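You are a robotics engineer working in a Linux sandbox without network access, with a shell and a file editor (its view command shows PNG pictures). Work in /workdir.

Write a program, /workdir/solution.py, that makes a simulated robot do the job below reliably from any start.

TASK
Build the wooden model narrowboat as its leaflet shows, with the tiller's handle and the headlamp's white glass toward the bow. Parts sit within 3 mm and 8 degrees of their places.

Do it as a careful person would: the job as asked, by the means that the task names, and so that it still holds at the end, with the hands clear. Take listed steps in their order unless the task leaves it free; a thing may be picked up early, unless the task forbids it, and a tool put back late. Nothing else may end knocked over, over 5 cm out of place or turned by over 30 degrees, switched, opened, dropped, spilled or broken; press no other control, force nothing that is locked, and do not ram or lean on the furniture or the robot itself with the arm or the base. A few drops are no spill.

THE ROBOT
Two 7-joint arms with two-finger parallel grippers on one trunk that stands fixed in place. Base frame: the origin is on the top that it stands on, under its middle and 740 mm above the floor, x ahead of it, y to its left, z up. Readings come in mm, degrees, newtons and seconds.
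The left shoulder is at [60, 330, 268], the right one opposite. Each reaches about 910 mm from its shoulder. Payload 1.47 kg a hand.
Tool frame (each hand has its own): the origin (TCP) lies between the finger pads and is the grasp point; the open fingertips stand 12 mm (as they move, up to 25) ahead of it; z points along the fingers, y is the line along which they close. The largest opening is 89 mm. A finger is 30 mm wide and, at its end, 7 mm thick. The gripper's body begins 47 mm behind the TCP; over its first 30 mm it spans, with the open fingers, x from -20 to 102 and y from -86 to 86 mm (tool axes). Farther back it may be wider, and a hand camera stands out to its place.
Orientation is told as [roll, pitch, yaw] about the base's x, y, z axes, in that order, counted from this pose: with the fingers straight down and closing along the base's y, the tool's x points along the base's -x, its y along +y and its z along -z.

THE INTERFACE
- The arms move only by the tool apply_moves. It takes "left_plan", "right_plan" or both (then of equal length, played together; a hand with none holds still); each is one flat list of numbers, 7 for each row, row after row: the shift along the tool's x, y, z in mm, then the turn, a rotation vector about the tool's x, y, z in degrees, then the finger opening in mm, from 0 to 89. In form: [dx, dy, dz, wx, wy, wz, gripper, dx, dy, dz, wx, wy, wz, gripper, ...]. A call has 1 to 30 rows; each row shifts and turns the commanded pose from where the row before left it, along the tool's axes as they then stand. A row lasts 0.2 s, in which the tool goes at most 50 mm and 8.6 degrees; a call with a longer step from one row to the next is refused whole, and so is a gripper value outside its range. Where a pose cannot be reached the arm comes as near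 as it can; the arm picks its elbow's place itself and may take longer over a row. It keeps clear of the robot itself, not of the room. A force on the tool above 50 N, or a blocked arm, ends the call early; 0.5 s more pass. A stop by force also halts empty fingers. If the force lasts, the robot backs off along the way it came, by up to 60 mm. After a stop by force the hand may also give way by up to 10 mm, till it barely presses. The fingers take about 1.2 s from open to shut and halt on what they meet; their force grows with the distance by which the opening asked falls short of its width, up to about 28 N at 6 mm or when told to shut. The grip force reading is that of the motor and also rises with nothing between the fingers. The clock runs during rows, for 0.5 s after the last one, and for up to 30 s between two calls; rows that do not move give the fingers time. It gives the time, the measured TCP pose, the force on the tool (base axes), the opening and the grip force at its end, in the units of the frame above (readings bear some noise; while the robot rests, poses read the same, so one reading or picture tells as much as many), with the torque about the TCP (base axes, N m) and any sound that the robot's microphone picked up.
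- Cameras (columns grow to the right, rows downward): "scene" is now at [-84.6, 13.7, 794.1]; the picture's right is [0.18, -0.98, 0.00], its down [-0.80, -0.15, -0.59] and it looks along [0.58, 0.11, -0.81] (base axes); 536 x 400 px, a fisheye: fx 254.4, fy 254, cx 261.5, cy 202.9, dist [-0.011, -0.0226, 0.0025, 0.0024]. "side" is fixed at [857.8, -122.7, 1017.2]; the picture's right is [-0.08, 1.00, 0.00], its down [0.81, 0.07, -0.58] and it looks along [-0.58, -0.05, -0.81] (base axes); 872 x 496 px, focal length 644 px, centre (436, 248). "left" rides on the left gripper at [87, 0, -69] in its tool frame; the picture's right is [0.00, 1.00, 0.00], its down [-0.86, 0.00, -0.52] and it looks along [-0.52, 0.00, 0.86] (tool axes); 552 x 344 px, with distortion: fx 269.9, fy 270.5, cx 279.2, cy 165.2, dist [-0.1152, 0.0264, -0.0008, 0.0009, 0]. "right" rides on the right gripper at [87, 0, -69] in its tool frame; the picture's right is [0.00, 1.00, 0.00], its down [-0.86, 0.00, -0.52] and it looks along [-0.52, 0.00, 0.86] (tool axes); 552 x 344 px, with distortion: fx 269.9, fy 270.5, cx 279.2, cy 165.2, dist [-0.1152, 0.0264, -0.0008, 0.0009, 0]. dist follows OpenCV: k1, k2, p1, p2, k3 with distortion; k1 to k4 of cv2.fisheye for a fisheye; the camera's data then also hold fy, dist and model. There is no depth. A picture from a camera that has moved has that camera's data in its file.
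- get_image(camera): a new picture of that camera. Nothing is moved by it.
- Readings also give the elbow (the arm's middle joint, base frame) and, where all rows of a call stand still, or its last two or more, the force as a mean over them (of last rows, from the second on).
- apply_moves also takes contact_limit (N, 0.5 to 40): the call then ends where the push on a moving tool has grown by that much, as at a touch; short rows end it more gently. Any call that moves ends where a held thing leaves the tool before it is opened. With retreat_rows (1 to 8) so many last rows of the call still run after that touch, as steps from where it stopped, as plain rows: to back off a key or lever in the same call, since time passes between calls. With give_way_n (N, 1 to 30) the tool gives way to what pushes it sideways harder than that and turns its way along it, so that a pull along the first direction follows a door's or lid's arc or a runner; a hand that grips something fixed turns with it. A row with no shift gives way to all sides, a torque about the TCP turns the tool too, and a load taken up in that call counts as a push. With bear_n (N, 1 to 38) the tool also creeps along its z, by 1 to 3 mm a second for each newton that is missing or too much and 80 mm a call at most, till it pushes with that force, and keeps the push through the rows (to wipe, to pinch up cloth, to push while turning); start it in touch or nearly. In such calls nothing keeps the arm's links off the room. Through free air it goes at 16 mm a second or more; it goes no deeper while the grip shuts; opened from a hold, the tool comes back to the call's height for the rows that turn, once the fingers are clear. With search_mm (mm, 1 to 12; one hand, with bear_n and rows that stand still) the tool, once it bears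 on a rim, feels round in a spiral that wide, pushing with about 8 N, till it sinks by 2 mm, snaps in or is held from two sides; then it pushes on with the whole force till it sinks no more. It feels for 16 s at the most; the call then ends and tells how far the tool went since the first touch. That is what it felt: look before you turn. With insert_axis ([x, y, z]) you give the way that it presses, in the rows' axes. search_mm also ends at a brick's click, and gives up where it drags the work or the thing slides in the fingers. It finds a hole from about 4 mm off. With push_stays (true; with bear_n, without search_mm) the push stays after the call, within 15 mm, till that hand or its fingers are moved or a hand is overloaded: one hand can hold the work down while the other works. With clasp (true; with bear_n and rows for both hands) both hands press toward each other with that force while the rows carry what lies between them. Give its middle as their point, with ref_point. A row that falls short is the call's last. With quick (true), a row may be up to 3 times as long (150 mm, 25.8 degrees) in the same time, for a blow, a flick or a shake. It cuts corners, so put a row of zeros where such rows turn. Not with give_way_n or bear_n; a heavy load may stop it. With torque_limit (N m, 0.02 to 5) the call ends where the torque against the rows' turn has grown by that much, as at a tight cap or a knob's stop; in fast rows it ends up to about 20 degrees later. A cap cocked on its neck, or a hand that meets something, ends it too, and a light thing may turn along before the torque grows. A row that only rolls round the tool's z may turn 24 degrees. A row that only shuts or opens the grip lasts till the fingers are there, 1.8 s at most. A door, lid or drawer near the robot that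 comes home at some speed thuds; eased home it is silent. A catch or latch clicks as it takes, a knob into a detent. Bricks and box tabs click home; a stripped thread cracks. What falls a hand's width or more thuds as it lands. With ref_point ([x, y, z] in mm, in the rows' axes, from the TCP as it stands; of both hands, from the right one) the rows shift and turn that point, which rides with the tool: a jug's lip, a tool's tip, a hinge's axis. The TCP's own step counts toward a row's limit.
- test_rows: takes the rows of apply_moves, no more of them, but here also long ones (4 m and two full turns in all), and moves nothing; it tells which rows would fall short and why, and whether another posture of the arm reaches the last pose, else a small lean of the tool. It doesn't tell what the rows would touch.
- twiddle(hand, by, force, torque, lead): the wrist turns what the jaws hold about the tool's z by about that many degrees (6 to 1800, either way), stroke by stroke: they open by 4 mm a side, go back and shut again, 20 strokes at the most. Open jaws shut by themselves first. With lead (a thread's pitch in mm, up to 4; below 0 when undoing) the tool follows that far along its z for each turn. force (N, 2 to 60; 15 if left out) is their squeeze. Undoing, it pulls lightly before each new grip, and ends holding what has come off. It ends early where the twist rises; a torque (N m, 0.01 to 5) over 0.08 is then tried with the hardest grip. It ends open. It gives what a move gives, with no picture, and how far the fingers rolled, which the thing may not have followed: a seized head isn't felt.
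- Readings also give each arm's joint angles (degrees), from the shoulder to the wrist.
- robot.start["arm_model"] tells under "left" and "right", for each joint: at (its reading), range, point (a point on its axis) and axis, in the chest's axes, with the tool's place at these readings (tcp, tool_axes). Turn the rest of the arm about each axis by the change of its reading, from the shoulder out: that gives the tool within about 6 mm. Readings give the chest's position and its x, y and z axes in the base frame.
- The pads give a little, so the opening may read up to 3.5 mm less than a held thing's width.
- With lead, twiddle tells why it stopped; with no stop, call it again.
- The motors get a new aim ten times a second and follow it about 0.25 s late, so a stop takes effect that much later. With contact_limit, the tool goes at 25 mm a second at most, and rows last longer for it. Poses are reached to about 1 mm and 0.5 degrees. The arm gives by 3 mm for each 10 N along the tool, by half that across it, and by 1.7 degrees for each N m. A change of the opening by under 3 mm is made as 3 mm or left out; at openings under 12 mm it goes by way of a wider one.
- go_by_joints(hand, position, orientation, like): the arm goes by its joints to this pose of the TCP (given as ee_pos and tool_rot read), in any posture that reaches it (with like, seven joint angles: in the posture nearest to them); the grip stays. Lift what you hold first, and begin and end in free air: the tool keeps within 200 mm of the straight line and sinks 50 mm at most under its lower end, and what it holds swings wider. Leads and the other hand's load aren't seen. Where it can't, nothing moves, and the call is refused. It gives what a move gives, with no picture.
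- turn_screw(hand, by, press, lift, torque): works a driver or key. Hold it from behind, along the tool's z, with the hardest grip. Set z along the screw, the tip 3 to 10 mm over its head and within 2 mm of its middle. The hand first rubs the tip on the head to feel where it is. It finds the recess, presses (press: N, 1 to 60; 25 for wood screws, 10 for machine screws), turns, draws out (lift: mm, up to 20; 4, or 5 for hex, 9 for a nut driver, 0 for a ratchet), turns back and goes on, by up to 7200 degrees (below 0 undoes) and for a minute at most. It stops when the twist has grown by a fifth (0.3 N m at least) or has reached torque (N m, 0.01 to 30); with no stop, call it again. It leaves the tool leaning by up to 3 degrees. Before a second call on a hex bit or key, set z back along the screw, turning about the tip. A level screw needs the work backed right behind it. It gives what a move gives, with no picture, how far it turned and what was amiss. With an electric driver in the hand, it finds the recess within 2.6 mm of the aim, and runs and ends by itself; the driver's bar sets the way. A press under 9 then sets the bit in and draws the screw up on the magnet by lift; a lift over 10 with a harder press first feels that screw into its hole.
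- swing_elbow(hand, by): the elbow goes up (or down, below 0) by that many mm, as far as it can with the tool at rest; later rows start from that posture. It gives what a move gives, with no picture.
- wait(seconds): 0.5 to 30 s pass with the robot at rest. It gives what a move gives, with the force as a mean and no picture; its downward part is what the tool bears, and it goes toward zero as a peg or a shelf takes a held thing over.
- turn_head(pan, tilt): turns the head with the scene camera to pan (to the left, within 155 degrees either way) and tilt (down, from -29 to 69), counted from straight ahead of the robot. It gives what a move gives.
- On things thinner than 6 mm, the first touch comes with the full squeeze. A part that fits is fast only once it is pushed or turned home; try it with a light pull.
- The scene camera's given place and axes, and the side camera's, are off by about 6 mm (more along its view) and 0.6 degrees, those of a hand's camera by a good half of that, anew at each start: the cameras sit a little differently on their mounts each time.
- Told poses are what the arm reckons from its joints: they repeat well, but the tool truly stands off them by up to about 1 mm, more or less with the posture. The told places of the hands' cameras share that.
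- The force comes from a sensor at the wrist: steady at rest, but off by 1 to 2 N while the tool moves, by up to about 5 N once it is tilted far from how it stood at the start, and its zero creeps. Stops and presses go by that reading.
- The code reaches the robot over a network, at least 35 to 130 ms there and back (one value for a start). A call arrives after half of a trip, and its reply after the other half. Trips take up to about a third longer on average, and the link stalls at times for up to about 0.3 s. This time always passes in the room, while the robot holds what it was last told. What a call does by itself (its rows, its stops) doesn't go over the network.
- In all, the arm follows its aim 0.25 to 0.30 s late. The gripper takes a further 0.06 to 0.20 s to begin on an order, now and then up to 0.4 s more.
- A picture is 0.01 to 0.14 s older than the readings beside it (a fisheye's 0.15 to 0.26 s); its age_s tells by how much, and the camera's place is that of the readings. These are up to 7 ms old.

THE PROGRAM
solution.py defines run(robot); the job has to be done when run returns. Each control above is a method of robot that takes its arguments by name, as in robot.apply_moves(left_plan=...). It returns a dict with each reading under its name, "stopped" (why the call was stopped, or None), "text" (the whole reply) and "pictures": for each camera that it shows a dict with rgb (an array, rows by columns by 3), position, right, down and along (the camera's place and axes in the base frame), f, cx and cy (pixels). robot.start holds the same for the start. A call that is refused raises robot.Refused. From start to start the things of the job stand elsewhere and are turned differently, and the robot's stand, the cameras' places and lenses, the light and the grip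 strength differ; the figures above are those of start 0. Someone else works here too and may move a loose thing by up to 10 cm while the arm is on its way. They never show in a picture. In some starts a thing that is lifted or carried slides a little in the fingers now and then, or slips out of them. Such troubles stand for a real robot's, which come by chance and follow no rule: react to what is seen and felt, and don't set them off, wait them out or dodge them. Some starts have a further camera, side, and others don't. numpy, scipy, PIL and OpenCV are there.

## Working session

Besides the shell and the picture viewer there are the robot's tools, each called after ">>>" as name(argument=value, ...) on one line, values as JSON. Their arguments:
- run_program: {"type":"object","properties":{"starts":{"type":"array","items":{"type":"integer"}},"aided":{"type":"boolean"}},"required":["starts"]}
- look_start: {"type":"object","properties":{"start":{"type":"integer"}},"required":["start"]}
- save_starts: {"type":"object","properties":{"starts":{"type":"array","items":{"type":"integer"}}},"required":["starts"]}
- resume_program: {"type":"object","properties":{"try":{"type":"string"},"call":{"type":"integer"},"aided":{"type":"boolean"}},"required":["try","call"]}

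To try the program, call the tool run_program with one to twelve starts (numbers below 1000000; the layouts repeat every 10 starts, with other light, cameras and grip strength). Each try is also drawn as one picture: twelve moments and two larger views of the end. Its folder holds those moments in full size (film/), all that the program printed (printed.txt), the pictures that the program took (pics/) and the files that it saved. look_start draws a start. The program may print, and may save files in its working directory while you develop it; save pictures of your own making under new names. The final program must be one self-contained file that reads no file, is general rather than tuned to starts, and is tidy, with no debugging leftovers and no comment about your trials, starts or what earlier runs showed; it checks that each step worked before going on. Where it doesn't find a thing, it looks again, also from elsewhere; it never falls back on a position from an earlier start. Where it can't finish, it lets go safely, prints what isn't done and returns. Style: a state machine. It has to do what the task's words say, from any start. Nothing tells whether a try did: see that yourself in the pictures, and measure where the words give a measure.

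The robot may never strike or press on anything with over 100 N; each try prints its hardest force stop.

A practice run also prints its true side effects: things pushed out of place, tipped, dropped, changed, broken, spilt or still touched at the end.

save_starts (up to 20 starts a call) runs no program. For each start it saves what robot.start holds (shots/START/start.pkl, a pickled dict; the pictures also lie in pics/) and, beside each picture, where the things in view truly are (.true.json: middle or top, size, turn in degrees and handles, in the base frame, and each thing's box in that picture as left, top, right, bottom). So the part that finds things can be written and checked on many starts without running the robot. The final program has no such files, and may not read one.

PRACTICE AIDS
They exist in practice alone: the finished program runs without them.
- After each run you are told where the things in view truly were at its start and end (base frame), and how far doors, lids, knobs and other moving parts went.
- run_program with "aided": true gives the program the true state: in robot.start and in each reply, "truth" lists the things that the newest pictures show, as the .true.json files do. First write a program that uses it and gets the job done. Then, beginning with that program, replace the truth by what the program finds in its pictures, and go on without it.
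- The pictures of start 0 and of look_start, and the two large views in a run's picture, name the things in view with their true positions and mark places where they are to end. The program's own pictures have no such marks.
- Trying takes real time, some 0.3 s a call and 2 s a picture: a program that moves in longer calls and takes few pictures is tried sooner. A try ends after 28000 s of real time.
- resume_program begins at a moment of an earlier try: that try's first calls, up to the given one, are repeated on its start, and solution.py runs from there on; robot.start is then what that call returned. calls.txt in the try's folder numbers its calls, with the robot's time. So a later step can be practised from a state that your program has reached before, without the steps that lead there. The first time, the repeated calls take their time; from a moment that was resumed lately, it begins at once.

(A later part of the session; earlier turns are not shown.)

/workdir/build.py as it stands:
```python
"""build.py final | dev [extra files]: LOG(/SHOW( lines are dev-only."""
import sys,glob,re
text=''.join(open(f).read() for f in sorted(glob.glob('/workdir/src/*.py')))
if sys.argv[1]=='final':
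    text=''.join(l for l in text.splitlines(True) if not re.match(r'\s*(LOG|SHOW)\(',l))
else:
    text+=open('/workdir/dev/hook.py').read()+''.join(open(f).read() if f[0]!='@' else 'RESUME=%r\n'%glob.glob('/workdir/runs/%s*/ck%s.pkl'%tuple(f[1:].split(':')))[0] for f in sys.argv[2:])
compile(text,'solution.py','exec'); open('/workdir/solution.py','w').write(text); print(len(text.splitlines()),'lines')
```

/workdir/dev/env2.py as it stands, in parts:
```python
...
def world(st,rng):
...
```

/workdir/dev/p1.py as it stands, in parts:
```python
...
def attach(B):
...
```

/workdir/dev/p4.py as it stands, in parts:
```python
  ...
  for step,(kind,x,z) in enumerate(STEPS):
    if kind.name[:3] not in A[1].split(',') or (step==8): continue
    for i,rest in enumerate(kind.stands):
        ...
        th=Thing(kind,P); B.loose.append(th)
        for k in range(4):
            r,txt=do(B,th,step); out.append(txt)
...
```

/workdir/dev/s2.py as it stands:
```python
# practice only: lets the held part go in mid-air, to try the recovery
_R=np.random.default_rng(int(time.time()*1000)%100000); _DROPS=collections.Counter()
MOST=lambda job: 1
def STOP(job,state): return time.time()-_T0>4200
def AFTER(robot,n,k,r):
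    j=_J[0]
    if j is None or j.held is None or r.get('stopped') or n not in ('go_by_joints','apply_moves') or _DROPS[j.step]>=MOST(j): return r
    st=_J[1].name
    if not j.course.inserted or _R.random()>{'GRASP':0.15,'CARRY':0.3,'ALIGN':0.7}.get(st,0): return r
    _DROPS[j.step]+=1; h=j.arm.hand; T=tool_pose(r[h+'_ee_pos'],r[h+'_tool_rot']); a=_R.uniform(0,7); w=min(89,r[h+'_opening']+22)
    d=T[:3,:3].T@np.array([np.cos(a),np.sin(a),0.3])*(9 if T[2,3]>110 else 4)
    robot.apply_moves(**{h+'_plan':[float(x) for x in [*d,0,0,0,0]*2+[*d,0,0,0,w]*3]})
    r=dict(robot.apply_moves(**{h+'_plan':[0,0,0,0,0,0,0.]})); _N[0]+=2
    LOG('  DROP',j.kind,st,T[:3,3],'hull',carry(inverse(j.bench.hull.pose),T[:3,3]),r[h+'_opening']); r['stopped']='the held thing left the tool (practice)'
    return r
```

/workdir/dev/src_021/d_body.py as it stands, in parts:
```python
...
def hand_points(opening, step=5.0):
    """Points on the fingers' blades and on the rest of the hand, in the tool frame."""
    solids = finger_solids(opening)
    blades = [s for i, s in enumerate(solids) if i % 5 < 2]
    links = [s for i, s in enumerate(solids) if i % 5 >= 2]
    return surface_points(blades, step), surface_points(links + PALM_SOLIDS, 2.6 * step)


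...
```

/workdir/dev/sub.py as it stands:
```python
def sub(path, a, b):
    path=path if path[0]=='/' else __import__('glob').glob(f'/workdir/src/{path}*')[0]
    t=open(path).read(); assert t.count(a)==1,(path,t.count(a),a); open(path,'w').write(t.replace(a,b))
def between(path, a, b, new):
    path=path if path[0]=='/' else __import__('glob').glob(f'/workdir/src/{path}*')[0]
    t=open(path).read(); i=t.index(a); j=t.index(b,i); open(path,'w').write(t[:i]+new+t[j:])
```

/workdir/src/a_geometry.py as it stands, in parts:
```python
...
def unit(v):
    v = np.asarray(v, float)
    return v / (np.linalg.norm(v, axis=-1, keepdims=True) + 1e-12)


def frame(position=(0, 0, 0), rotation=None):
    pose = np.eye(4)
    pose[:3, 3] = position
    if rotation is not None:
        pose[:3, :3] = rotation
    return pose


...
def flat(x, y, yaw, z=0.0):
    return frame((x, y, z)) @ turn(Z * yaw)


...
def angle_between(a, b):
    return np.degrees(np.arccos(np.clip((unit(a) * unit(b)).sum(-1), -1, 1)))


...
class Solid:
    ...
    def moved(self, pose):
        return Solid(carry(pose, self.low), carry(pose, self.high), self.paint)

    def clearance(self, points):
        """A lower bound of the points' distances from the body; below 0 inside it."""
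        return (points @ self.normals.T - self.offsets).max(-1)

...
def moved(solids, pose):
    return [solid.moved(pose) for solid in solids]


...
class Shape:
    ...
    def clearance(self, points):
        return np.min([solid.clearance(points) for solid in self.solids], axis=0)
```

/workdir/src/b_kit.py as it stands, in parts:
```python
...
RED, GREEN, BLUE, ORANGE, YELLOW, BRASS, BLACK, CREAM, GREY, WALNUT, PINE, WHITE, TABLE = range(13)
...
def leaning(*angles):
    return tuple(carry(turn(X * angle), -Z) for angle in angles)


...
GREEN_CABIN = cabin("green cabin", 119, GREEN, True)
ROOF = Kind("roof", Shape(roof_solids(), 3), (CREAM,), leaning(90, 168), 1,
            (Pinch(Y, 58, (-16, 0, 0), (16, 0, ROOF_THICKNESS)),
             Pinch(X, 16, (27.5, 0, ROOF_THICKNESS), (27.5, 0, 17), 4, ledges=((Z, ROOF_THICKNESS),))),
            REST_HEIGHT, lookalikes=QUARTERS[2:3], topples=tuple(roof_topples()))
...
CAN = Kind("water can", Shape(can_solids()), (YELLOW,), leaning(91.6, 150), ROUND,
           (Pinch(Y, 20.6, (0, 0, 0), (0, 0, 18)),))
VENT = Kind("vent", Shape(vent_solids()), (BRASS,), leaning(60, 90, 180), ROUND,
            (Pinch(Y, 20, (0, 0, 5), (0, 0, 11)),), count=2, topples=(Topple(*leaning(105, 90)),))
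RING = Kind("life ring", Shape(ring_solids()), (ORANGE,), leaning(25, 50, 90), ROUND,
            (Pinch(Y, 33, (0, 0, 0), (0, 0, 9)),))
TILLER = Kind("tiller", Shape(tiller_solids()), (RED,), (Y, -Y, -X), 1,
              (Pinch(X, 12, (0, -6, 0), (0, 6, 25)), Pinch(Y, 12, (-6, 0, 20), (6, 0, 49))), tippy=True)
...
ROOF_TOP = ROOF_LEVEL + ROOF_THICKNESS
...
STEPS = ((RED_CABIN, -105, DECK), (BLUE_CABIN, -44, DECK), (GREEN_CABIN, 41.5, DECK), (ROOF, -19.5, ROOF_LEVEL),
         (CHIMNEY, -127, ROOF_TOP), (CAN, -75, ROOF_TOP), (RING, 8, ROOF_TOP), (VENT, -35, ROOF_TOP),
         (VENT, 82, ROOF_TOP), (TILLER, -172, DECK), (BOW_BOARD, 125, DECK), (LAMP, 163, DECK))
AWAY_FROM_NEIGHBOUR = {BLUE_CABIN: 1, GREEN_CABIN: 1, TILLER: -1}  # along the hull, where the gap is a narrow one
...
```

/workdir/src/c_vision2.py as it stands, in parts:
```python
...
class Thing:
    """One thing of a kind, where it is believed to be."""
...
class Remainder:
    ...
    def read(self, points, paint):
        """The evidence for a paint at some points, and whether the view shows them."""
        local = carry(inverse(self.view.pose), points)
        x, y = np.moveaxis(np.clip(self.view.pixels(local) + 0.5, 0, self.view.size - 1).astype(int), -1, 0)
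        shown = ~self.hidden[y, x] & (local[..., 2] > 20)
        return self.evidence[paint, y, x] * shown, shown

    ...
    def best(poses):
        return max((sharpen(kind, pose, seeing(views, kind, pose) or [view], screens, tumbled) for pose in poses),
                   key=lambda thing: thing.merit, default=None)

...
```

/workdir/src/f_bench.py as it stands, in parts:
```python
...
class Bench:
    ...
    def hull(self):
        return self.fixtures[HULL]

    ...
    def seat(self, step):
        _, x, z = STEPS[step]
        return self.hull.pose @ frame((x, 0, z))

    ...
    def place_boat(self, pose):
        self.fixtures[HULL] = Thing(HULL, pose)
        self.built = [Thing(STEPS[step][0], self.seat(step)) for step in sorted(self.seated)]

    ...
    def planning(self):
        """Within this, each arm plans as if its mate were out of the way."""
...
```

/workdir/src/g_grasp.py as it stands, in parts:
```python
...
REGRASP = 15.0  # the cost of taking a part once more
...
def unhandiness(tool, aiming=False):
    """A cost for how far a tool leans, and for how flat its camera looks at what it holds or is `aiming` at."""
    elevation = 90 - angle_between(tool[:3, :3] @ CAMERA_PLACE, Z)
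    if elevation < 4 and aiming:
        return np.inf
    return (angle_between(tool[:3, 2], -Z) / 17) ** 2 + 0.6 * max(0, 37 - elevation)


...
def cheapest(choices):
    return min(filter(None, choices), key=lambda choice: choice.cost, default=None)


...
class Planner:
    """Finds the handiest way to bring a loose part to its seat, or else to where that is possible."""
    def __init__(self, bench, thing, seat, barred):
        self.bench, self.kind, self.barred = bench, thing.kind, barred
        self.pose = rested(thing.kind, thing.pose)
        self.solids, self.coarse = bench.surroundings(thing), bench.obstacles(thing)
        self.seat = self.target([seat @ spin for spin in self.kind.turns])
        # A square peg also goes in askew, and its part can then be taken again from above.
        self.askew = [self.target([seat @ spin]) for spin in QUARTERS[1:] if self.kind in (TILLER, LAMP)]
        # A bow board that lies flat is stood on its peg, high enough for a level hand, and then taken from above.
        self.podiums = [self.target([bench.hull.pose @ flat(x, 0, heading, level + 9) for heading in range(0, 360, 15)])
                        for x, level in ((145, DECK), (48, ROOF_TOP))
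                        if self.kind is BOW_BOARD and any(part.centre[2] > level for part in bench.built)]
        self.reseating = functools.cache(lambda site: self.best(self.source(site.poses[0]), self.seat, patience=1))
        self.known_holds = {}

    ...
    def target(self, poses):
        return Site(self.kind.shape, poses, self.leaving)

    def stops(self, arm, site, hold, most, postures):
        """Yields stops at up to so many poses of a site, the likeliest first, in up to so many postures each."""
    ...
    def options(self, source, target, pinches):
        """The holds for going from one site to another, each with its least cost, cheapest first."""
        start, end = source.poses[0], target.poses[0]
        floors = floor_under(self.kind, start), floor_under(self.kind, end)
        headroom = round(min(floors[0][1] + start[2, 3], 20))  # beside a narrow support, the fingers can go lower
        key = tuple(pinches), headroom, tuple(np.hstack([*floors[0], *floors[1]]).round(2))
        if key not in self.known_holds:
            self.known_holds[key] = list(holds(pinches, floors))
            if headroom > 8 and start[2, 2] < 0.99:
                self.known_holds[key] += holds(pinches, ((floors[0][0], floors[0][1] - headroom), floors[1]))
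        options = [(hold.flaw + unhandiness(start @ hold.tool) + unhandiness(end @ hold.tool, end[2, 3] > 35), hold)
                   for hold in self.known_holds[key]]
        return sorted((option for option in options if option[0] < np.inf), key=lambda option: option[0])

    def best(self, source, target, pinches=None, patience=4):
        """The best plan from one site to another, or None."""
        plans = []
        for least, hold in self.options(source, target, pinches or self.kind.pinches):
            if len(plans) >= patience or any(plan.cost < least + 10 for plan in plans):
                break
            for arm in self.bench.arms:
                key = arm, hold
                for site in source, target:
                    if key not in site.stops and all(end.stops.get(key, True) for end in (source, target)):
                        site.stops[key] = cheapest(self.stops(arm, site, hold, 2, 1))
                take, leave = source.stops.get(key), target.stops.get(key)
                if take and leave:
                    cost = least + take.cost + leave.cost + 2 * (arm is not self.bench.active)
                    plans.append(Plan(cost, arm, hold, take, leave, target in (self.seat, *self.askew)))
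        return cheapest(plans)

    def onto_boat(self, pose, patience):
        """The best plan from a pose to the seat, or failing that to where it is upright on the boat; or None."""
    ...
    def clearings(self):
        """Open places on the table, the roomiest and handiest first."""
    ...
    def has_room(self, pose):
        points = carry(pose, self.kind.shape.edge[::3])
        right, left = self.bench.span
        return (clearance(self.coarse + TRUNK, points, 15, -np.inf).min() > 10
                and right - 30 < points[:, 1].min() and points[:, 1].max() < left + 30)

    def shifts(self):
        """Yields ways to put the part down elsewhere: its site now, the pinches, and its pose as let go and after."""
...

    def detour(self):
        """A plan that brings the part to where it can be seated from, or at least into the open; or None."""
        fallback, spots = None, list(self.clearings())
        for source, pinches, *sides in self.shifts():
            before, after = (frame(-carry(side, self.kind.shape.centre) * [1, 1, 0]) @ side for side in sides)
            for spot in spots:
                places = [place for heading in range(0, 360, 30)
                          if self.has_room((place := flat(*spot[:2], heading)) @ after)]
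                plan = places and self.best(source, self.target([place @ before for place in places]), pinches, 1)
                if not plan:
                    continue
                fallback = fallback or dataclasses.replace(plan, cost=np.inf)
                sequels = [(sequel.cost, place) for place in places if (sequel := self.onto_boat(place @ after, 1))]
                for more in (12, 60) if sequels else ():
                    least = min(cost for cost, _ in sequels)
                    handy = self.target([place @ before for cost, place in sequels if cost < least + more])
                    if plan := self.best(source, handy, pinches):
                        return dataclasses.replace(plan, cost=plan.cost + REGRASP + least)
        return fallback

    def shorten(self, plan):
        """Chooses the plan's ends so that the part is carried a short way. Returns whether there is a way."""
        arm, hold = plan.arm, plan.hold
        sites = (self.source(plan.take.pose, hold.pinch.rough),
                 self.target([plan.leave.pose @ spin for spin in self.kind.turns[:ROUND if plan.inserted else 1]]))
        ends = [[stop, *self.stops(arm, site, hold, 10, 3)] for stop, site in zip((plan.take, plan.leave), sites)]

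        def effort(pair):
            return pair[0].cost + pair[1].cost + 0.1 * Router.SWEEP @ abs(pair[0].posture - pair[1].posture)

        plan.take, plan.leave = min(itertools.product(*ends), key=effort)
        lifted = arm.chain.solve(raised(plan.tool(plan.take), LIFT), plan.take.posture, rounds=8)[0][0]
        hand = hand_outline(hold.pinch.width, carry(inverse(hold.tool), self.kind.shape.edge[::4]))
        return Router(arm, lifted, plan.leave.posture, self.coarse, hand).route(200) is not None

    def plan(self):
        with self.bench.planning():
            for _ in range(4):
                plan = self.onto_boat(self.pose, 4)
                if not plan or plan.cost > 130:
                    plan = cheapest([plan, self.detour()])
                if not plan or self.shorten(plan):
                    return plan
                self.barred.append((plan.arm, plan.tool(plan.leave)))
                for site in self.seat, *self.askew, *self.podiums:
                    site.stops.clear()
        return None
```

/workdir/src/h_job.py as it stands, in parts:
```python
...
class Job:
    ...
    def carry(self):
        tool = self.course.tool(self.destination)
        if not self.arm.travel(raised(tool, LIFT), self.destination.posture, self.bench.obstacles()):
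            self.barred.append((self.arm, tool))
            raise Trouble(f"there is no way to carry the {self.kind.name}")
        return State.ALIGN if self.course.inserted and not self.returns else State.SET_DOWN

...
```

```bash
cd /workdir; cat > /tmp/d.py <<'E'
import sys; __name__='x'
exec(open('/workdir/dev/p1.py').read())
for kind,step,i in ((VENT,7,3),(ROOF,3,2)):
    rng=np.random.default_rng(0); B=world(10,rng); attach(B)
    for s in range(step+1): B.loose.remove(next(t for t in B.loose if t.kind is STEPS[s][0]))
    B.seated=set(range(step)); B.place_boat(B.hull.pose)
    th=Thing(kind,flat(330,230,30)@kind.rests[i]); B.loose.append(th); P=Planner(B,th,B.seat(step),[])
    with B.planning():
      for source,pinches,before,after in list(P.shifts())[-1-len(kind.topples):-1]:
        before,after=(frame(-carry(side, kind.shape.centre) * [1, 1, 0]) @ side for side in (before,after))
        places=[flat(315,225,h) for h in range(0,360,30) if P.has_room(flat(315,225,h)@after)]
        tg=P.target([p@before for p in places]); print(kind.name,before[2,:3],len(places))
        for c,h in P.options(source,tg,pinches or kind.pinches):
            print('  ',round(c),round(angle_between((source.poses[0]@h.tool)[:3,2],-Z)),round(angle_between((tg.poses[0]@h.tool)[:3,2],-Z)),'take',bool(source.judge(0,h)),'leave',sum(bool(tg.judge(k,h)) for k in range(len(places))),[[bool(cheapest(P.stops(a,s,h,2,1))) for s in (source,tg)] for a in B.arms])
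        print('  sequels',[round(s.cost) for p in places if (s:=P.onto_boat(p@after,1))])
E
python /tmp/d.py
```

```text
vent [ 0.97 -0.   -0.26] 12
   54 75 0 take True leave 12 [[True, True], [True, True]]
   55 0 75 take True leave 9 [[True, True], [True, True]]
   68 15 90 take True leave 0 [[True, False], [True, False]]
   86 60 15 take True leave 12 [[True, True], [True, True]]
   92 15 90 take True leave 0 [[True, False], [True, False]]
   98 75 0 take False leave 12 [[False, True], [False, True]]
   99 0 75 take True leave 0 [[True, False], [True, False]]
   113 60 15 take False leave 12 [[False, True], [False, True]]
   129 15 90 take True leave 0 [[True, False], [True, False]]
   154 15 90 take True leave 0 [[True, False], [True, False]]
  sequels []
roof [-0.71  0.    0.71] 10
   87 46 90 take False leave 8 [[False, True], [False, True]]
   91 61 75 take False leave 8 [[False, True], [False, True]]
   96 75 60 take False leave 8 [[False, True], [False, True]]
   102 46 90 take False leave 8 [[False, True], [False, True]]
   106 61 75 take False leave 8 [[False, True], [False, True]]
   107 46 90 take False leave 8 [[False, True], [False, True]]
   111 61 75 take False leave 8 [[False, True], [False, True]]
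   112 75 60 take False leave 8 [[False, True], [False, True]]
   117 75 60 take False leave 8 [[False, True], [False, True]]
   121 61 75 take False leave 8 [[False, True], [False, True]]
  sequels [33, 42, 33, 33, 33, 32, 31, 32, 32, 32]
roof [ 0.   -0.91  0.42] 10
  sequels [33, 42, 33, 33, 33, 32, 31, 32, 32, 32]
roof [0.71 0.   0.71] 10
   87 46 90 take False leave 8 [[False, True], [False, True]]
   91 61 75 take False leave 8 [[False, True], [False, True]]
   96 75 60 take False leave 8 [[False, True], [False, True]]
   102 46 90 take False leave 8 [[False, True], [False, True]]
   106 61 75 take False leave 8 [[False, True], [False, True]]
   107 46 90 take False leave 8 [[False, True], [False, True]]
   111 61 75 take False leave 8 [[False, True], [False, True]]
   112 75 60 take False leave 8 [[False, True], [False, True]]
   117 75 60 take False leave 8 [[False, True], [False, True]]
   121 61 75 take False leave 8 [[False, True], [False, True]]
  sequels [33, 42, 33, 33, 33, 32, 31, 32, 32, 32]
roof [0.   0.91 0.42] 10
  sequels [33, 42, 33, 33, 33, 32, 31, 32, 32, 32]
```

```bash
cd /workdir; python - <<'E'
exec(open('/workdir/dev/sub.py').read())
sub('b_kit','(CREAM,), leaning(90, 168), 1,','(CREAM,), (Y, unit((-0.0435, 0, 1))), 1,')
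sub('b_kit','''(CAN, -75, ROOF_TOP), (RING, 8, ROOF_TOP), (VENT, -35, ROOF_TOP),
         (VENT, 82, ROOF_TOP), (TILLER,''','''(CAN, -75, ROOF_TOP), (VENT, -35, ROOF_TOP), (VENT, 82, ROOF_TOP),
         (RING, 8, ROOF_TOP), (TILLER,''')
between('g_grasp','    def detour','    def shorten','''    def detour(self):
        """A plan that brings the part to where it can be seated from, or at least more upright or into the open."""
        plans, fallbacks, spots = [], [], list(self.clearings())
        for source, pinches, *sides in self.shifts():
            before, after = (frame(-carry(side, self.kind.shape.centre) * [1, 1, 0]) @ side for side in sides)
            for spot in spots:
                places = [place for heading in range(0, 360, 30)
                          if self.has_room((place := flat(*spot[:2], heading)) @ after)]
                plan = places and self.best(source, self.target([place @ before for place in places]), pinches, 1)
                if not plan:
                    continue
                fallbacks.append(dataclasses.replace(plan, cost=1000 - 300 * after[2, 2] + plan.cost))
                sequels = [(sequel.cost, place) for place in places if (sequel := self.onto_boat(place @ after, 1))]
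                least = min([cost for cost, _ in sequels], default=np.inf)
                handy = ([place @ before for cost, place in sequels if cost < least + more] for more in (12, 60))
                plan = sequels and next(filter(None, (self.best(source, self.target(poses), pinches) for poses in handy)), None)
                if plan:
                    plans.append(dataclasses.replace(plan, cost=plan.cost + REGRASP + least))
                    break
            if any(plan.cost < 190 for plan in plans):
                break
        return cheapest(plans + fallbacks)

''')
sub('/workdir/dev/p4.py','(step==8)','(step==7)')
E
(DROP=1 REST=123 python dev/p4.py 0,3,7 ven > /tmp/a.txt 2>&1 &  DROP=1 REST=12 python dev/p4.py 0,3,7,9,5 roo > /tmp/b.txt 2>&1; wait; cat /tmp/a.txt /tmp/b.txt)
```

```text
0 vent^60 l62 0/60
0 vent^90 l123 30/0 DET[318 193] 7+2s|vent^60 r63 0/60 2+2s
0 vent^180 r1072 0/75 DET[ 450 -424] 11+0sT|vent^90 r172 15/75 DET[315 195] 10+1s|vent^0 r48 0/0 4+1s
3 vent^60 l62 0/60
3 vent^90 r147 15/75 DET[ 465 -283] 11+0s|vent^0 r43 0/0
3 vent^180 l1078 0/75 DET[478 335] L5z294 19+2sT|vent^90 l134 0/30 DET[333 332] 5+0s|vent^60 r63 0/60
7 vent^60 r64 0/60
7 vent^90 r143 15/75 DET[ 465 -360] 13+0s|vent^0 r43 0/0
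7 vent^180 r1073 75/0 DET[ 348 -103] 51+1sT|vent^90 l153 15/75 DET[360 345] L4z274 12+1s|vent^0 l44 0/0
0 roof^90 l81 15/29 DET[323 195] 5+0sT|roof^0 l25 0/0
0 roof^178 r1322 0/0 DET[360 300]|roof^178 r1309 0/0 DET[360 300]|roof^178 r1309 0/0 DET[360 300]|roof^178 r1309 0/0 DET[360 300]
3 roof^90 l79 0/25 DET[330 340] 6+0sT|roof^0 l30 0/0
3 roof^178 r1329 15/15 DET[330 332] 3+2s|roof^178 r1314 0/0 DET[330 332]|roof^178 r1312 0/0 DET[330 332]|roof^178 r1312 0/0 DET[330 332]
7 roof^90 l182 15/75 DET[360 345] L4z291 7+1s|roof^0 l31 0/0
7 roof^178 l1345 0/0 DET[465 390]|roof^178 l1309 0/0 DET[465 390]|roof^178 l1309 0/0 DET[465 390]|roof^178 l1309 0/0 DET[465 390]
9 roof^90 r80 0/25 DET[360 292]T|roof^0 r25 0/0
9 roof NONE[-113  106]^178 15s
5 roof^90 l87 15/29 DET[330 413] 4+0sT|roof^0 l30 0/0
5 roof^178 l1333 0/0 DET[330 405]|roof^178 l1318 0/0 DET[330 405]|roof^178 l1318 0/0 DET[330 405]|roof^178 l1318 0/0 DET[330 405]
```

```bash
cd /workdir; sed -i 's/((VENT,7,3),(ROOF,3,2))/((ROOF,3,2),)/' /tmp/d.py; cat >> /tmp/d.py <<'E'
        for c,h in P.options(source,tg,pinches or kind.pinches)[:3]:
            tool=source.poses[0]@h.tool; print(h.tool[:3,3],h.tool[:3,2]); own=moved(kind.shape.solids,source.poses[0])
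            for pts in hand_points(73): print('     ',carry(tool,pts)[:,2].min(),clearance(own,carry(tool,pts),9,-np.inf).min())
E
python /tmp/d.py | head -24
```

```text
roof [-0.71  0.    0.71] 10
   92 60 77 take False leave 8 [[False, True], [False, True]]
   96 75 62 take False leave 8 [[False, True], [False, True]]
   106 60 77 take False leave 8 [[False, True], [False, True]]
   110 60 77 take False leave 8 [[False, True], [False, True]]
   110 75 62 take False leave 8 [[False, True], [False, True]]
   111 75 62 take False leave 8 [[False, True], [False, True]]
   119 60 77 take False leave 8 [[False, True], [False, True]]
  sequels [33, 42, 33, 33, 33, 32, 31, 32, 32, 32]
[-119.3     0.    -14.73] [0.84 0.   0.54]
      3.8635232666361823 7.499999999999923
      -37.129061373138356 9.0
[-101.62    0.    -10.48] [0.95 0.   0.3 ]
      3.1390782453338097 7.499999999999929
      -65.1852974412118 7.499999999999977
[-109.87    0.    -14.65] [0.84 0.   0.54]
      4.193650285557876 7.499999999999961
      -36.79893435421666 9.0
roof [ 0.   -0.91  0.42] 10
  sequels [33, 42, 33, 33, 33, 32, 31, 32, 32, 32]
roof [0.71 0.   0.71] 10
   72 45 88 take False leave 8 [[False, True], [False, True]]
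   77 60 73 take False leave 8 [[False, True], [False, True]]
   83 75 58 take False leave 9 [[False, True], [False, True]]
```

```bash
cd /workdir; python - <<'E'
exec(open('/workdir/dev/sub.py').read())
sub('g_grasp','''        options = [(hold.flaw + unhandiness(start @ hold.tool) + unhandiness(end @ hold.tool, end[2, 3] > 35), hold)
''','''        options = [(hold.flaw + unhandiness(start @ hold.tool) + unhandiness(end @ hold.tool, target in self.sockets), hold)
''')
sub('g_grasp','target in (self.seat, *self.askew)))','target in self.sockets))')
sub('g_grasp','''        self.reseating =''','''        self.sockets = self.seat, *self.askew
        self.reseating =''')
sub('g_grasp','for site in self.seat, *self.askew, *self.podiums:','for site in *self.sockets, *self.podiums:')
E
(DROP=1 REST=2 python dev/p4.py 0,3,7,9,5 roo > /tmp/a.txt 2>&1 &  DROP=1 python dev/p4.py 1,2,4 blu,hea,til > /tmp/b.txt 2>&1; wait; cat /tmp/a.txt /tmp/b.txt)
```

```text
0 roof^178 r1322 0/0 DET[360 300]|roof^178 r160 60/77 DET[355 297] L3z336T|roof^0 r26 0/0
3 roof^178 r1329 15/15 DET[330 332] 5+2s|roof^178 r1314 0/0 DET[330 332]|roof^178 r1312 0/0 DET[330 332]|roof^178 r1312 0/0 DET[330 332]
7 roof^178 l1345 0/0 DET[465 390] 4+0s|roof^178 l1309 0/0 DET[465 390]|roof^178 l1309 0/0 DET[465 390]|roof^178 l1309 0/0 DET[465 390]
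9 roof NONE[-113  106]^178 17s
5 roof^178 l1333 0/0 DET[330 405] 4+0s|roof^178 l1318 0/0 DET[330 405]|roof^178 l1318 0/0 DET[330 405]|roof^178 l1318 0/0 DET[330 405]
1 blue^0 l27 0/0
1 blue^90 l64 60/30
1 blue^90 l118 30/60 DET[465 415] 22+0s|blue^0 l31 15/15
1 blue^180 l145 60/30 DET[ 435 -363] L6z342 16+2s|blue^90 r72 60/30 L5z334 4+3s
1 till^90 l129 60/30 L6z260 6+2s ASKEW|till^0 r29 0/0
1 till^90 l120 0/0 DET[ 443 -278] 7+1s|till^90 l82 60/30
1 till^90 r129 75/15 6+1s ASKEW|till^0 r20 0/0
1 head^0 l58 0/0
1 head^80 l125 30/50 ASKEW|head^0 l21 0/0
1 head^80 l109 0/0 DET[ 419 -251] 4+1s|head^80 r72 75/5
1 head^80 l185 0/0 DETR[ 423 -268] 6+1s|head^80 r98 60/20
1 head^80 l181 0/0 DET[ 426 -267] 5+1s|head^80 r91 60/20
2 blue^0 l50 30/30
2 blue^90 l62 30/60
2 blue^90 l1069 0/0 DETR[462 283] L4z286 13+0s|blue^90 l92 75/15 DET[465 285] 16+0s|blue^0 l12 0/0
2 blue^180 l1343 30/30 DET[465 300] L4z275 4+0s|blue^180 l128 30/60 DET[450 292] 9+0s|blue^90 l66 60/30 L5z539 2+3s
2 till^90 r81 60/30 L4z272
2 till^90 r78 60/30 L5z321
2 till^90 r122 60/30 L6z233 4+1s ASKEW|till^0 r12 0/0
2 head^0 r51 0/0
2 head^80 r112 0/80 ASKEW|head^0 l30 0/0
2 head^80 r78 0/80
2 head^80 r138 0/80 7+0s ASKEW|head^0 l28 0/0
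2 head^80 r97 60/20
4 blue^0 l27 15/15
4 blue^90 l107 0/0 DET[434 419]|blue^90 l62 15/75
4 blue^90 l145 15/75 DET[420 409] 23+0s|blue^0 l19 0/0
4 blue^180 l144 15/75 DET[420 426] 7+0s|blue^90 l59 60/30
4 till^90 r122 0/0 DET[ 468 -288] 5+0s|till^90 r74 60/30
4 till^90 r128 0/90 L6z362 3+3s ASKEW|till^0 r18 0/0
4 till^90 l106 0/90 L6z350 5+2s ASKEW|till^0 r23 0/0
4 head^0 l24 0/0
4 head^80 l113 0/80 L4z310 3+1s ASKEW|head^0 l25 0/0
4 head^80 r86 60/20
4 head^80 l89 0/80 L3z310
4 head^80 l129 0/80 L4z310 ASKEW|head^0 l23 0/0
```

```bash
cd /workdir; python - <<'E'
exec(open('/workdir/dev/sub.py').read())
between('g_grasp','    def detour','    def shorten','''    def detour(self):
        """A plan that brings the part to where it can be seated from.

        Failing that, one that leaves it more upright, or at least in the open and turned another way.
        """
        plans, spots, random = [], list(self.clearings()), self.bench.active.random
        for source, pinches, *sides in self.shifts():
            before, after = (frame(-carry(side, self.kind.shape.centre) * [1, 1, 0]) @ side for side in sides)

            def plan_to(places, patience=4):
                return places and self.best(source, self.target([place @ before for place in places]), pinches, patience)

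            for spot in spots:
                places = [flat(*spot[:2], heading) for heading in random.permutation(range(0, 360, 30))]
                places = [place for place in places if self.has_room(place @ after)]
                if not (plan := plan_to(places[:2], 1) or plan_to(places, 1)):
                    continue
                plans.append(dataclasses.replace(plan, cost=plan.cost + random.uniform(1000, 1040) - 300 * after[2, 2]))
                sequels = [sequel.cost if (sequel := self.onto_boat(place @ after, 1)) else np.inf for place in places]
                handy = ([*itertools.compress(places, np.less(sequels, min(sequels) + more))] for more in (12, 60))
                if plan := next(filter(None, map(plan_to, handy)), None):
                    plans.append(dataclasses.replace(plan, cost=plan.cost + REGRASP + min(sequels)))
                    break
            if any(plan.cost < 190 for plan in plans):
                break
        return cheapest(plans)

''')
E
sed -i 's/for k in range(4):/for k in range(7):/' dev/p4.py
(DROP=1 REST=2 python dev/p4.py 3,7,5 roo > /tmp/a.txt 2>&1 &  DROP=1 python dev/p4.py 6,8 gre,wat,lif > /tmp/b.txt 2>&1; wait; cat /tmp/a.txt /tmp/b.txt); python build.py dev dev/s2.py
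```

```text
3 roof^178 r1346 15/15 DET[330 332] 6+2s|roof^178 r1315 0/0 DET[330 332]|roof^178 r1323 0/0 DET[330 332]|roof^178 r1325 0/0 DET[330 332]|roof^178 r1320 0/0 DET[330 332]|roof^178 r1345 0/0 DET[330 332]|roof^178 r1334 0/0 DET[330 332]
7 roof^178 l1357 0/0 DET[465 390]|roof^178 l1320 0/0 DET[465 390]|roof^178 l1312 0/0 DET[360 345]|roof^178 l126 75/58 DET[365 348]T|roof^0 l27 0/0
5 roof^178 l1350 0/0 DET[330 405] 5+0s|roof^178 l1321 0/0 DET[330 405] 6+0s|roof^178 l1347 0/0 DET[330 405] 6+0s|roof^178 l1321 0/0 DET[330 405] 6+0s|roof^178 l1350 0/0 DET[330 405] 6+0s|roof^178 l1323 0/0 DET[330 405] 6+0s|roof^178 l1340 0/0 DET[330 405] 6+0s
6 gree^0 r23 0/0
6 gree^90 l65 60/30
6 gree^90 r196 15/75 DET[335 303] 8+1s|gree^90 l65 60/30
6 gree^164 l137 33/60 DET[345 306] 8+0s|gree^90 l59 60/30
6 wate^0 r57 15/15 5+1s
6 wate^92 r129 15/15 DET[462 306] L5z262 7+2s|wate^92 l83 15/77 3+2s
6 wate^150 r145 0/58 DET[456 315] L7z360 9+3s|wate^92 l81 15/77 L5z274 3+3s
6 life^0 r76 15/15 5+0s
6 life^25 r69 0/25
6 life^50 r77 0/50
6 life^90 r88 15/75
8 gree^0 l44 30/30
8 gree^90 l150 15/15 DETR[114  42] 17+0s|gree^90 l56 60/30
8 gree^90 l196 30/60 DET[117  35] 7+0s|gree^90 l55 60/30
8 gree^164 l133 33/60 DET[ 450 -249] L6z310 18+1s|gree^90 r55 75/15
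8 wate^0 r30 0/0
8 wate^92 r80 15/77 L3z283
8 wate^150 r143 0/58 DET[ 485 -248] 4+0s|wate^92 r71 15/77
8 life^0 l89 45/45 15+1s
8 life^25 l86 30/5
8 life^50 l71 0/50
8 life^90 l134 15/15 DET[ 462 -296] 4+1s|life^90 r91 15/75 2+2s
2597 lines
```

>>> run_program(starts=[77,78,79,72], aided=true)

```text
start 77: the program ran to its end; ended at 4153 s after 2265 calls; force stops 0; side effects: model cratch on the floor; picture: runs/023_start77/film.png
truly, at the start (base frame, mm): model hull middle [224.0, 27.0, 26.0], turned -93.0 degrees; red cabin middle [462.0, 328.0, 21.0], turned -78.0 degrees; blue cabin middle [465.0, 478.0, 17.0], turned -59.0 degrees; green cabin middle [207.0, 373.0, 21.0], turned 109.0 degrees; cabin roof middle [367.0, 62.0, 21.0], turned -92.0 degrees; model chimney middle [403.0, -146.0, 7.0], turned -126.0 degrees; model water can middle [296.0, -140.0, 10.0], turned 101.0 degrees; mushroom vent middle [494.0, -330.0, 12.0], turned 108.0 degrees; mushroom vent middle [87.0, -160.0, 12.0], turned -63.0 degrees; model life ring middle [396.0, -466.0, 5.0], turned -127.0 degrees; model tiller middle [390.0, -258.0, 6.0], turned 129.0 degrees; bow board middle [229.0, -441.0, 32.0], turned -86.0 degrees; model headlamp middle [475.0, -215.0, 18.0], turned 39.0 degrees; model boat leaflet middle [534.0, 34.0, 133.0], turned -92.0 degrees; roof rest middle [367.0, 62.0, 6.0], turned -92.0 degrees; peg board middle [259.0, -360.0, 8.0], turned -86.0 degrees
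truly, at the end (base frame, mm): model hull middle [222.0, 29.0, 26.0], turned -94.0 degrees; red cabin middle [229.0, 134.0, 63.0], turned -94.0 degrees; blue cabin middle [225.0, 73.0, 59.0], turned 86.0 degrees; green cabin middle [219.0, -12.0, 63.0], turned -94.0 degrees; cabin roof middle [223.0, 48.0, 85.0], turned -94.0 degrees; model chimney middle [231.0, 156.0, 98.0], turned -117.0 degrees; model water can middle [227.0, 104.0, 93.0], turned 26.0 degrees; mushroom vent middle [-14.0, 60.0, 8.0], turned -4.0 degrees; mushroom vent middle [224.0, 63.0, 88.0], turned -97.0 degrees; model life ring middle [221.0, 20.0, 89.0], turned -48.0 degrees; model tiller middle [427.0, -95.0, 6.0], turned -171.0 degrees; bow board middle [212.0, -515.0, -736.0], turned 0.0 degrees; model headlamp middle [211.0, -133.0, 51.0], turned -94.0 degrees
Setback in ALIGN: a move of the left hand ended early: the held thing left the tool (practice)
Setback in CARRY: the left arm was stopped on its way: the held thing left the tool (practice)
Setback in GRASP: the fingers met something at the green cabin
Setback in CARRY: the right arm was stopped on its way: the held thing left the tool (practice)
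Setback in CARRY: the right arm was stopped on its way: the held thing left the tool (practice)
Setback in PLAN: there is no way to take the roof
Setback in CARRY: the left arm was stopped on its way: the held thing left the tool (practice)
Setback in CARRY: the left arm was stopped on its way: the held thing left the tool (practice)
Setback in GRASP: a move of the left hand ended early: stopped in row 5 (left hand): the held thing left the tool; the commanded pose is now the measured one
Setback in ALIGN: a move of the right hand ended early: the held thing left the tool (practice)
Setback in GRASP: a move of the left hand ended early: stopped in row 4 (left hand): the force on the tool changed by as much as was asked; the commanded pose now lies on the row's line, as far along as the tool got
Setback in PLAN: there is no way to take the vent
Setback in PLAN: there is no way to take the vent
Setback in PLAN: there is no way to take the vent
Setback in PLAN: there is no way to take the vent
Setback in PLAN: there is no way to take the vent
Setback in PLAN: there is no way to take the vent
Setback in PLAN: there is no way to take the vent
Setback in PLAN: there is no way to take the vent
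Setback in PLAN: there is no way to take the vent
Setback in PLAN: there is no way to take the vent
Setback in PLAN: there is no way to take the vent
Setback in PLAN: there is no way to take the vent
Setback in ALIGN: a move of the right hand ended early: the held thing left the tool (practice)
Setback in CARRY: the left arm was stopped on its way: the held thing left the tool (practice)
Setback in GRASP: the fingers met something at the tiller
Setback in GRASP: a move of the right hand ended early: stopped in row 3 (right hand): the held thing left the tool; the commanded pose is now the measured one
Setback in GRASP: the fingers did not shut squarely on the tiller
Setback in GRASP: a move of the right hand ended early: the held thing left the tool (practice)
Setback in CARRY: the left arm was stopped on its way: the held thing left the tool (practice)
Not done: vent, tiller, bow board

start 78: the program ran to its end; ended at 2987 s after 1655 calls; force stops 0; side effects: none; picture: runs/023_start78/film.png
truly, at the start (base frame, mm): model hull middle [269.0, 189.0, 26.0], turned -89.0 degrees; red cabin middle [63.0, 129.0, 21.0], turned -58.0 degrees; blue cabin middle [343.0, 479.0, 17.0], turned 27.0 degrees; green cabin middle [136.0, 507.0, 21.0], turned 78.0 degrees; cabin roof middle [372.0, 137.0, 21.0], turned -89.0 degrees; model chimney middle [546.0, -305.0, 7.0], turned -52.0 degrees; model water can middle [488.0, -176.0, 10.0], turned 137.0 degrees; mushroom vent middle [406.0, -153.0, 12.0], turned 50.0 degrees; mushroom vent middle [161.0, -283.0, 12.0], turned 82.0 degrees; model life ring middle [184.0, -230.0, 5.0], turned -154.0 degrees; model tiller middle [227.0, -44.0, 6.0], turned -113.0 degrees; bow board middle [257.0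, -287.0, 32.0], turned -92.0 degrees; model headlamp middle [88.0, -234.0, 18.0], turned 120.0 degrees; model boat leaflet middle [541.0, 151.0, 133.0], turned -91.0 degrees; peg board middle [294.0, -210.0, 8.0], turned -92.0 degrees; roof rest middle [372.0, 137.0, 6.0], turned -89.0 degrees
truly, at the end (base frame, mm): model hull middle [278.0, 211.0, 26.0], turned -90.0 degrees; red cabin middle [278.0, 317.0, 63.0], turned 91.0 degrees; blue cabin middle [411.0, 350.0, 17.0], turned -160.0 degrees; green cabin middle [278.0, 170.0, 63.0], turned -90.0 degrees; cabin roof middle [372.0, 137.0, 21.0], turned -89.0 degrees; model chimney middle [546.0, -305.0, 7.0], turned -52.0 degrees; model water can middle [488.0, -176.0, 10.0], turned 137.0 degrees; mushroom vent middle [406.0, -153.0, 12.0], turned 50.0 degrees; mushroom vent middle [161.0, -283.0, 12.0], turned 82.0 degrees; model life ring middle [184.0, -230.0, 5.0], turned -154.0 degrees; model tiller middle [136.0, 60.0, 6.0], turned 79.0 degrees; bow board middle [335.0, 47.0, 24.0], turned -179.0 degrees; model headlamp middle [277.0, 49.0, 51.0], turned -90.0 degrees
ue cabin does not go in
Setback in CARRY: the left arm was stopped on its way: the held thing left the tool (practice)
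Setback in CARRY: the left arm was stopped on its way: the held thing left the tool (practice)
Setback in GRASP: a move of the left hand ended early: stopped in row 4 (left hand): the force on the tool changed by as much as was asked; the commanded pose now lies on the row's line, as far along as the tool got
Setback in GRASP: a move of the left hand ended early: stopped in row 4 (left hand): the force on the tool changed by as much as was asked; the commanded pose now lies on the row's line, as far along as the tool got
Setback in GRASP: a move of the left hand ended early: stopped in row 5 (left hand): the force on the tool changed by as much as was asked; the commanded pose now lies on the row's line, as far along as the tool got
Setback in GRASP: a move of the left hand ended early: stopped in row 4 (left hand): the force on the tool changed by as much as was asked; the commanded pose now lies on the row's line, as far along as the tool got
Setback in GRASP: a move of the left hand ended early: stopped in row 4 (left hand): the force on the tool changed by as much as was asked; the commanded pose now lies on the row's line, as far along as the tool got
Setback in GRASP: a move of the left hand ended early: stopped in row 5 (left hand): the force on the tool changed by as much as was asked; the commanded pose now lies on the row's line, as far along as the tool got
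Setback in GRASP: a move of the left hand ended early: stopped in row 5 (left hand): the force on the tool changed by as much as was asked; the commanded pose now lies on the row's line, as far along as the tool got
Setback in ALIGN: a move of the left hand ended early: the held thing left the tool (practice)
Setback in PLAN: there is no way to take the bow board
Setback in PLAN: there is no way to take the bow board
Setback in PLAN: there is no way to take the bow board
Setback in PLAN: there is no way to take the bow board
Setback in PLAN: there is no way to take the bow board
Setback in PLAN: there is no way to take the bow board
Setback in PLAN: there is no way to take the bow board
Setback in PLAN: there is no way to take the bow board
Setback in PLAN: there is no way to take the bow board
Setback in CARRY: the left arm was stopped on its way: the held thing left the tool (practice)
Not done: blue cabin, roof, chimney, water can, vent, vent, life ring, tiller, bow board

start 79: the program ran to its end; ended at 4265 s after 2195 calls; force stops 0; side effects: none; picture: runs/023_start79/film.png
truly, at the start (base frame, mm): model hull middle [205.0, -20.0, 26.0], turned -90.0 degrees; red cabin middle [246.0, 258.0, 21.0], turned -45.0 degrees; blue cabin middle [76.0, 204.0, 17.0], turned 38.0 degrees; green cabin middle [382.0, 304.0, 21.0], turned -46.0 degrees; cabin roof middle [330.0, -19.0, 21.0], turned -92.0 degrees; model chimney middle [106.0, -80.0, 7.0], turned 135.0 degrees; model water can middle [351.0, -330.0, 10.0], turned -108.0 degrees; mushroom vent middle [384.0, -478.0, 12.0], turned -173.0 degrees; mushroom vent middle [322.0, -267.0, 12.0], turned -142.0 degrees; model life ring middle [289.0, -181.0, 5.0], turned 108.0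 degrees; model tiller middle [105.0, -217.0, 6.0], turned 85.0 degrees; bow board middle [179.0, -446.0, 32.0], turned -87.0 degrees; model headlamp middle [376.0, -380.0, 18.0], turned 88.0 degrees; model boat leaflet middle [483.0, -7.0, 133.0], turned -88.0 degrees; roof rest middle [330.0, -19.0, 6.0], turned -92.0 degrees; black relay middle [570.0, -320.0, 26.0], turned 0.0 degrees
truly, at the end (base frame, mm): model hull middle [209.0, -18.0, 26.0], turned -89.0 degrees; red cabin middle [207.0, 87.0, 63.0], turned -89.0 degrees; blue cabin middle [208.0, 26.0, 59.0], turned 91.0 degrees; green cabin middle [210.0, -59.0, 63.0], turned -89.0 degrees; cabin roof middle [209.0, 2.0, 85.0], turned -89.0 degrees; model chimney middle [263.0, 145.0, 7.0], turned 178.0 degrees; model water can middle [37.0, 36.0, 10.0], turned -90.0 degrees; mushroom vent middle [212.0, -100.0, 88.0], turned -74.0 degrees; mushroom vent middle [209.0, 17.0, 88.0], turned -140.0 degrees; model life ring middle [211.0, -26.0, 89.0], turned 80.0 degrees; model tiller middle [72.0, 262.0, 17.0], turned 166.0 degrees; bow board middle [211.0, -143.0, 58.0], turned 91.0 degrees; model headlamp middle [213.0, -180.0, 51.0], turned -89.0 degrees
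in ALIGN: a move of the right hand ended early: the held thing left the tool (practice)
Setback in GRASP: the fingers met something at the blue cabin
Setback in GRASP: the fingers met something at the blue cabin
Setback in CARRY: the right arm was stopped on its way: the held thing left the tool (practice)
Setback in ALIGN: a move of the right hand ended early: the held thing left the tool (practice)
Setback in ALIGN: a move of the left hand ended early: the held thing left the tool (practice)
Setback in PLAN: there is no way to take the chimney
Setback in PLAN: there is no way to take the chimney
Setback in PLAN: there is no way to take the chimney
Setback in PLAN: there is no way to take the chimney
Setback in PLAN: there is no way to take the chimney
Setback in PLAN: there is no way to take the chimney
Setback in PLAN: there is no way to take the chimney
Setback in ALIGN: a move of the right hand ended early: the held thing left the tool (practice)
Setback in PLAN: there is no way to take the water can
Setback in PLAN: there is no way to take the water can
Setback in PLAN: there is no way to take the water can
Setback in PLAN: there is no way to take the water can
Setback in PLAN: there is no way to take the water can
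Setback in PLAN: there is no way to take the water can
Setback in PLAN: there is no way to take the water can
Setback in PLAN: there is no way to take the water can
Setback in PLAN: there is no way to take the water can
Setback in ALIGN: a move of the left hand ended early: the held thing left the tool (practice)
Setback in CARRY: the right arm was stopped on its way: the held thing left the tool (practice)
Setback in ALIGN: a move of the left hand ended early: the held thing left the tool (practice)
Setback in CARRY: the left arm was stopped on its way: the held thing left the tool (practice)
Setback in GRASP: the fingers did not shut squarely on the tiller
Setback in PLAN: there is no way to take the tiller
Setback in PLAN: there is no way to take the tiller
Setback in PLAN: there is no way to take the tiller
Setback in PLAN: there is no way to take the tiller
Setback in PLAN: there is no way to take the tiller
Setback in PLAN: there is no way to take the tiller
Setback in PLAN: there is no way to take the tiller
Setback in CARRY: the right arm was stopped on its way: the held thing left the tool (practice)
Setback in ALIGN: a move of the left hand ended early: the held thing left the tool (practice)
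Not done: chimney, water can, tiller

start 72: the program ran to its end; ended at 3088 s after 1706 calls; force stops 0; side effects: none; picture: runs/023_start72/film.png
truly, at the start (base frame, mm): model hull middle [264.0, -89.0, 26.0], turned -91.0 degrees; red cabin middle [445.0, 209.0, 21.0], turned -177.0 degrees; blue cabin middle [117.0, -11.0, 17.0], turned -24.0 degrees; green cabin middle [212.0, 222.0, 21.0], turned -92.0 degrees; cabin roof middle [376.0, -31.0, 21.0], turned -86.0 degrees; model chimney middle [104.0, -197.0, 7.0], turned -145.0 degrees; model water can middle [345.0, -296.0, 10.0], turned -167.0 degrees; mushroom vent middle [159.0, -467.0, 12.0], turned -51.0 degrees; mushroom vent middle [174.0, -398.0, 12.0], turned 112.0 degrees; model life ring middle [420.0, -318.0, 5.0], turned -89.0 degrees; model tiller middle [265.0, -587.0, 6.0], turned 173.0 degrees; bow board middle [255.0, -503.0, 32.0], turned -90.0 degrees; model headlamp middle [123.0, -568.0, 18.0], turned 8.0 degrees; model boat leaflet middle [543.0, -50.0, 133.0], turned -91.0 degrees; roof rest middle [376.0, -31.0, 6.0], turned -86.0 degrees; black relay middle [620.0, -370.0, 26.0], turned 0.0 degrees
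truly, at the end (base frame, mm): model hull middle [261.0, -77.0, 26.0], turned -92.0 degrees; red cabin middle [265.0, 28.0, 63.0], turned 88.0 degrees; blue cabin middle [263.0, -33.0, 59.0], turned 87.0 degrees; green cabin middle [364.0, 21.0, 24.0], turned -90.0 degrees; cabin roof middle [423.0, -24.0, 17.0], turned -91.0 degrees; model chimney middle [104.0, -197.0, 7.0], turned -145.0 degrees; model water can middle [377.0, -416.0, 10.0], turned 79.0 degrees; mushroom vent middle [159.0, -467.0, 12.0], turned -51.0 degrees; mushroom vent middle [174.0, -398.0, 12.0], turned 112.0 degrees; model life ring middle [420.0, -318.0, 5.0], turned -89.0 degrees; model tiller middle [569.0, -196.0, 9.0], turned -92.0 degrees; bow board middle [258.0, -202.0, 58.0], turned -91.0 degrees; model headlamp middle [256.0, -239.0, 51.0], turned -92.0 degrees
Setback in GRASP: a move of the left hand ended early: the held thing left the tool (practice)
Setback in ALIGN: a move of the left hand ended early: the held thing left the tool (practice)
Setback in CARRY: the right arm was stopped on its way: the held thing left the tool (practice)
Setback in GRASP: the fingers did not shut squarely on the green cabin
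Setback in INSERT: the green cabin does not go in
Setback in INSERT: the green cabin does not go in
Setback in INSERT: the green cabin does not go in
Setback in INSERT: the green cabin does not go in
Setback in INSERT: the green cabin does not go in
Setback in INSERT: the green cabin does not go in
Setback in CARRY: the left arm was stopped on its way: the held thing left the tool (practice)
Setback in CARRY: the right arm was stopped on its way: the held thing left the tool (practice)
Setback in ALIGN: the boat is not where it was
Setback in CARRY: the right arm was stopped on its way: the held thing left the tool (practice)
Not done: green cabin, roof, chimney, water can, vent, vent, life ring, tiller
```

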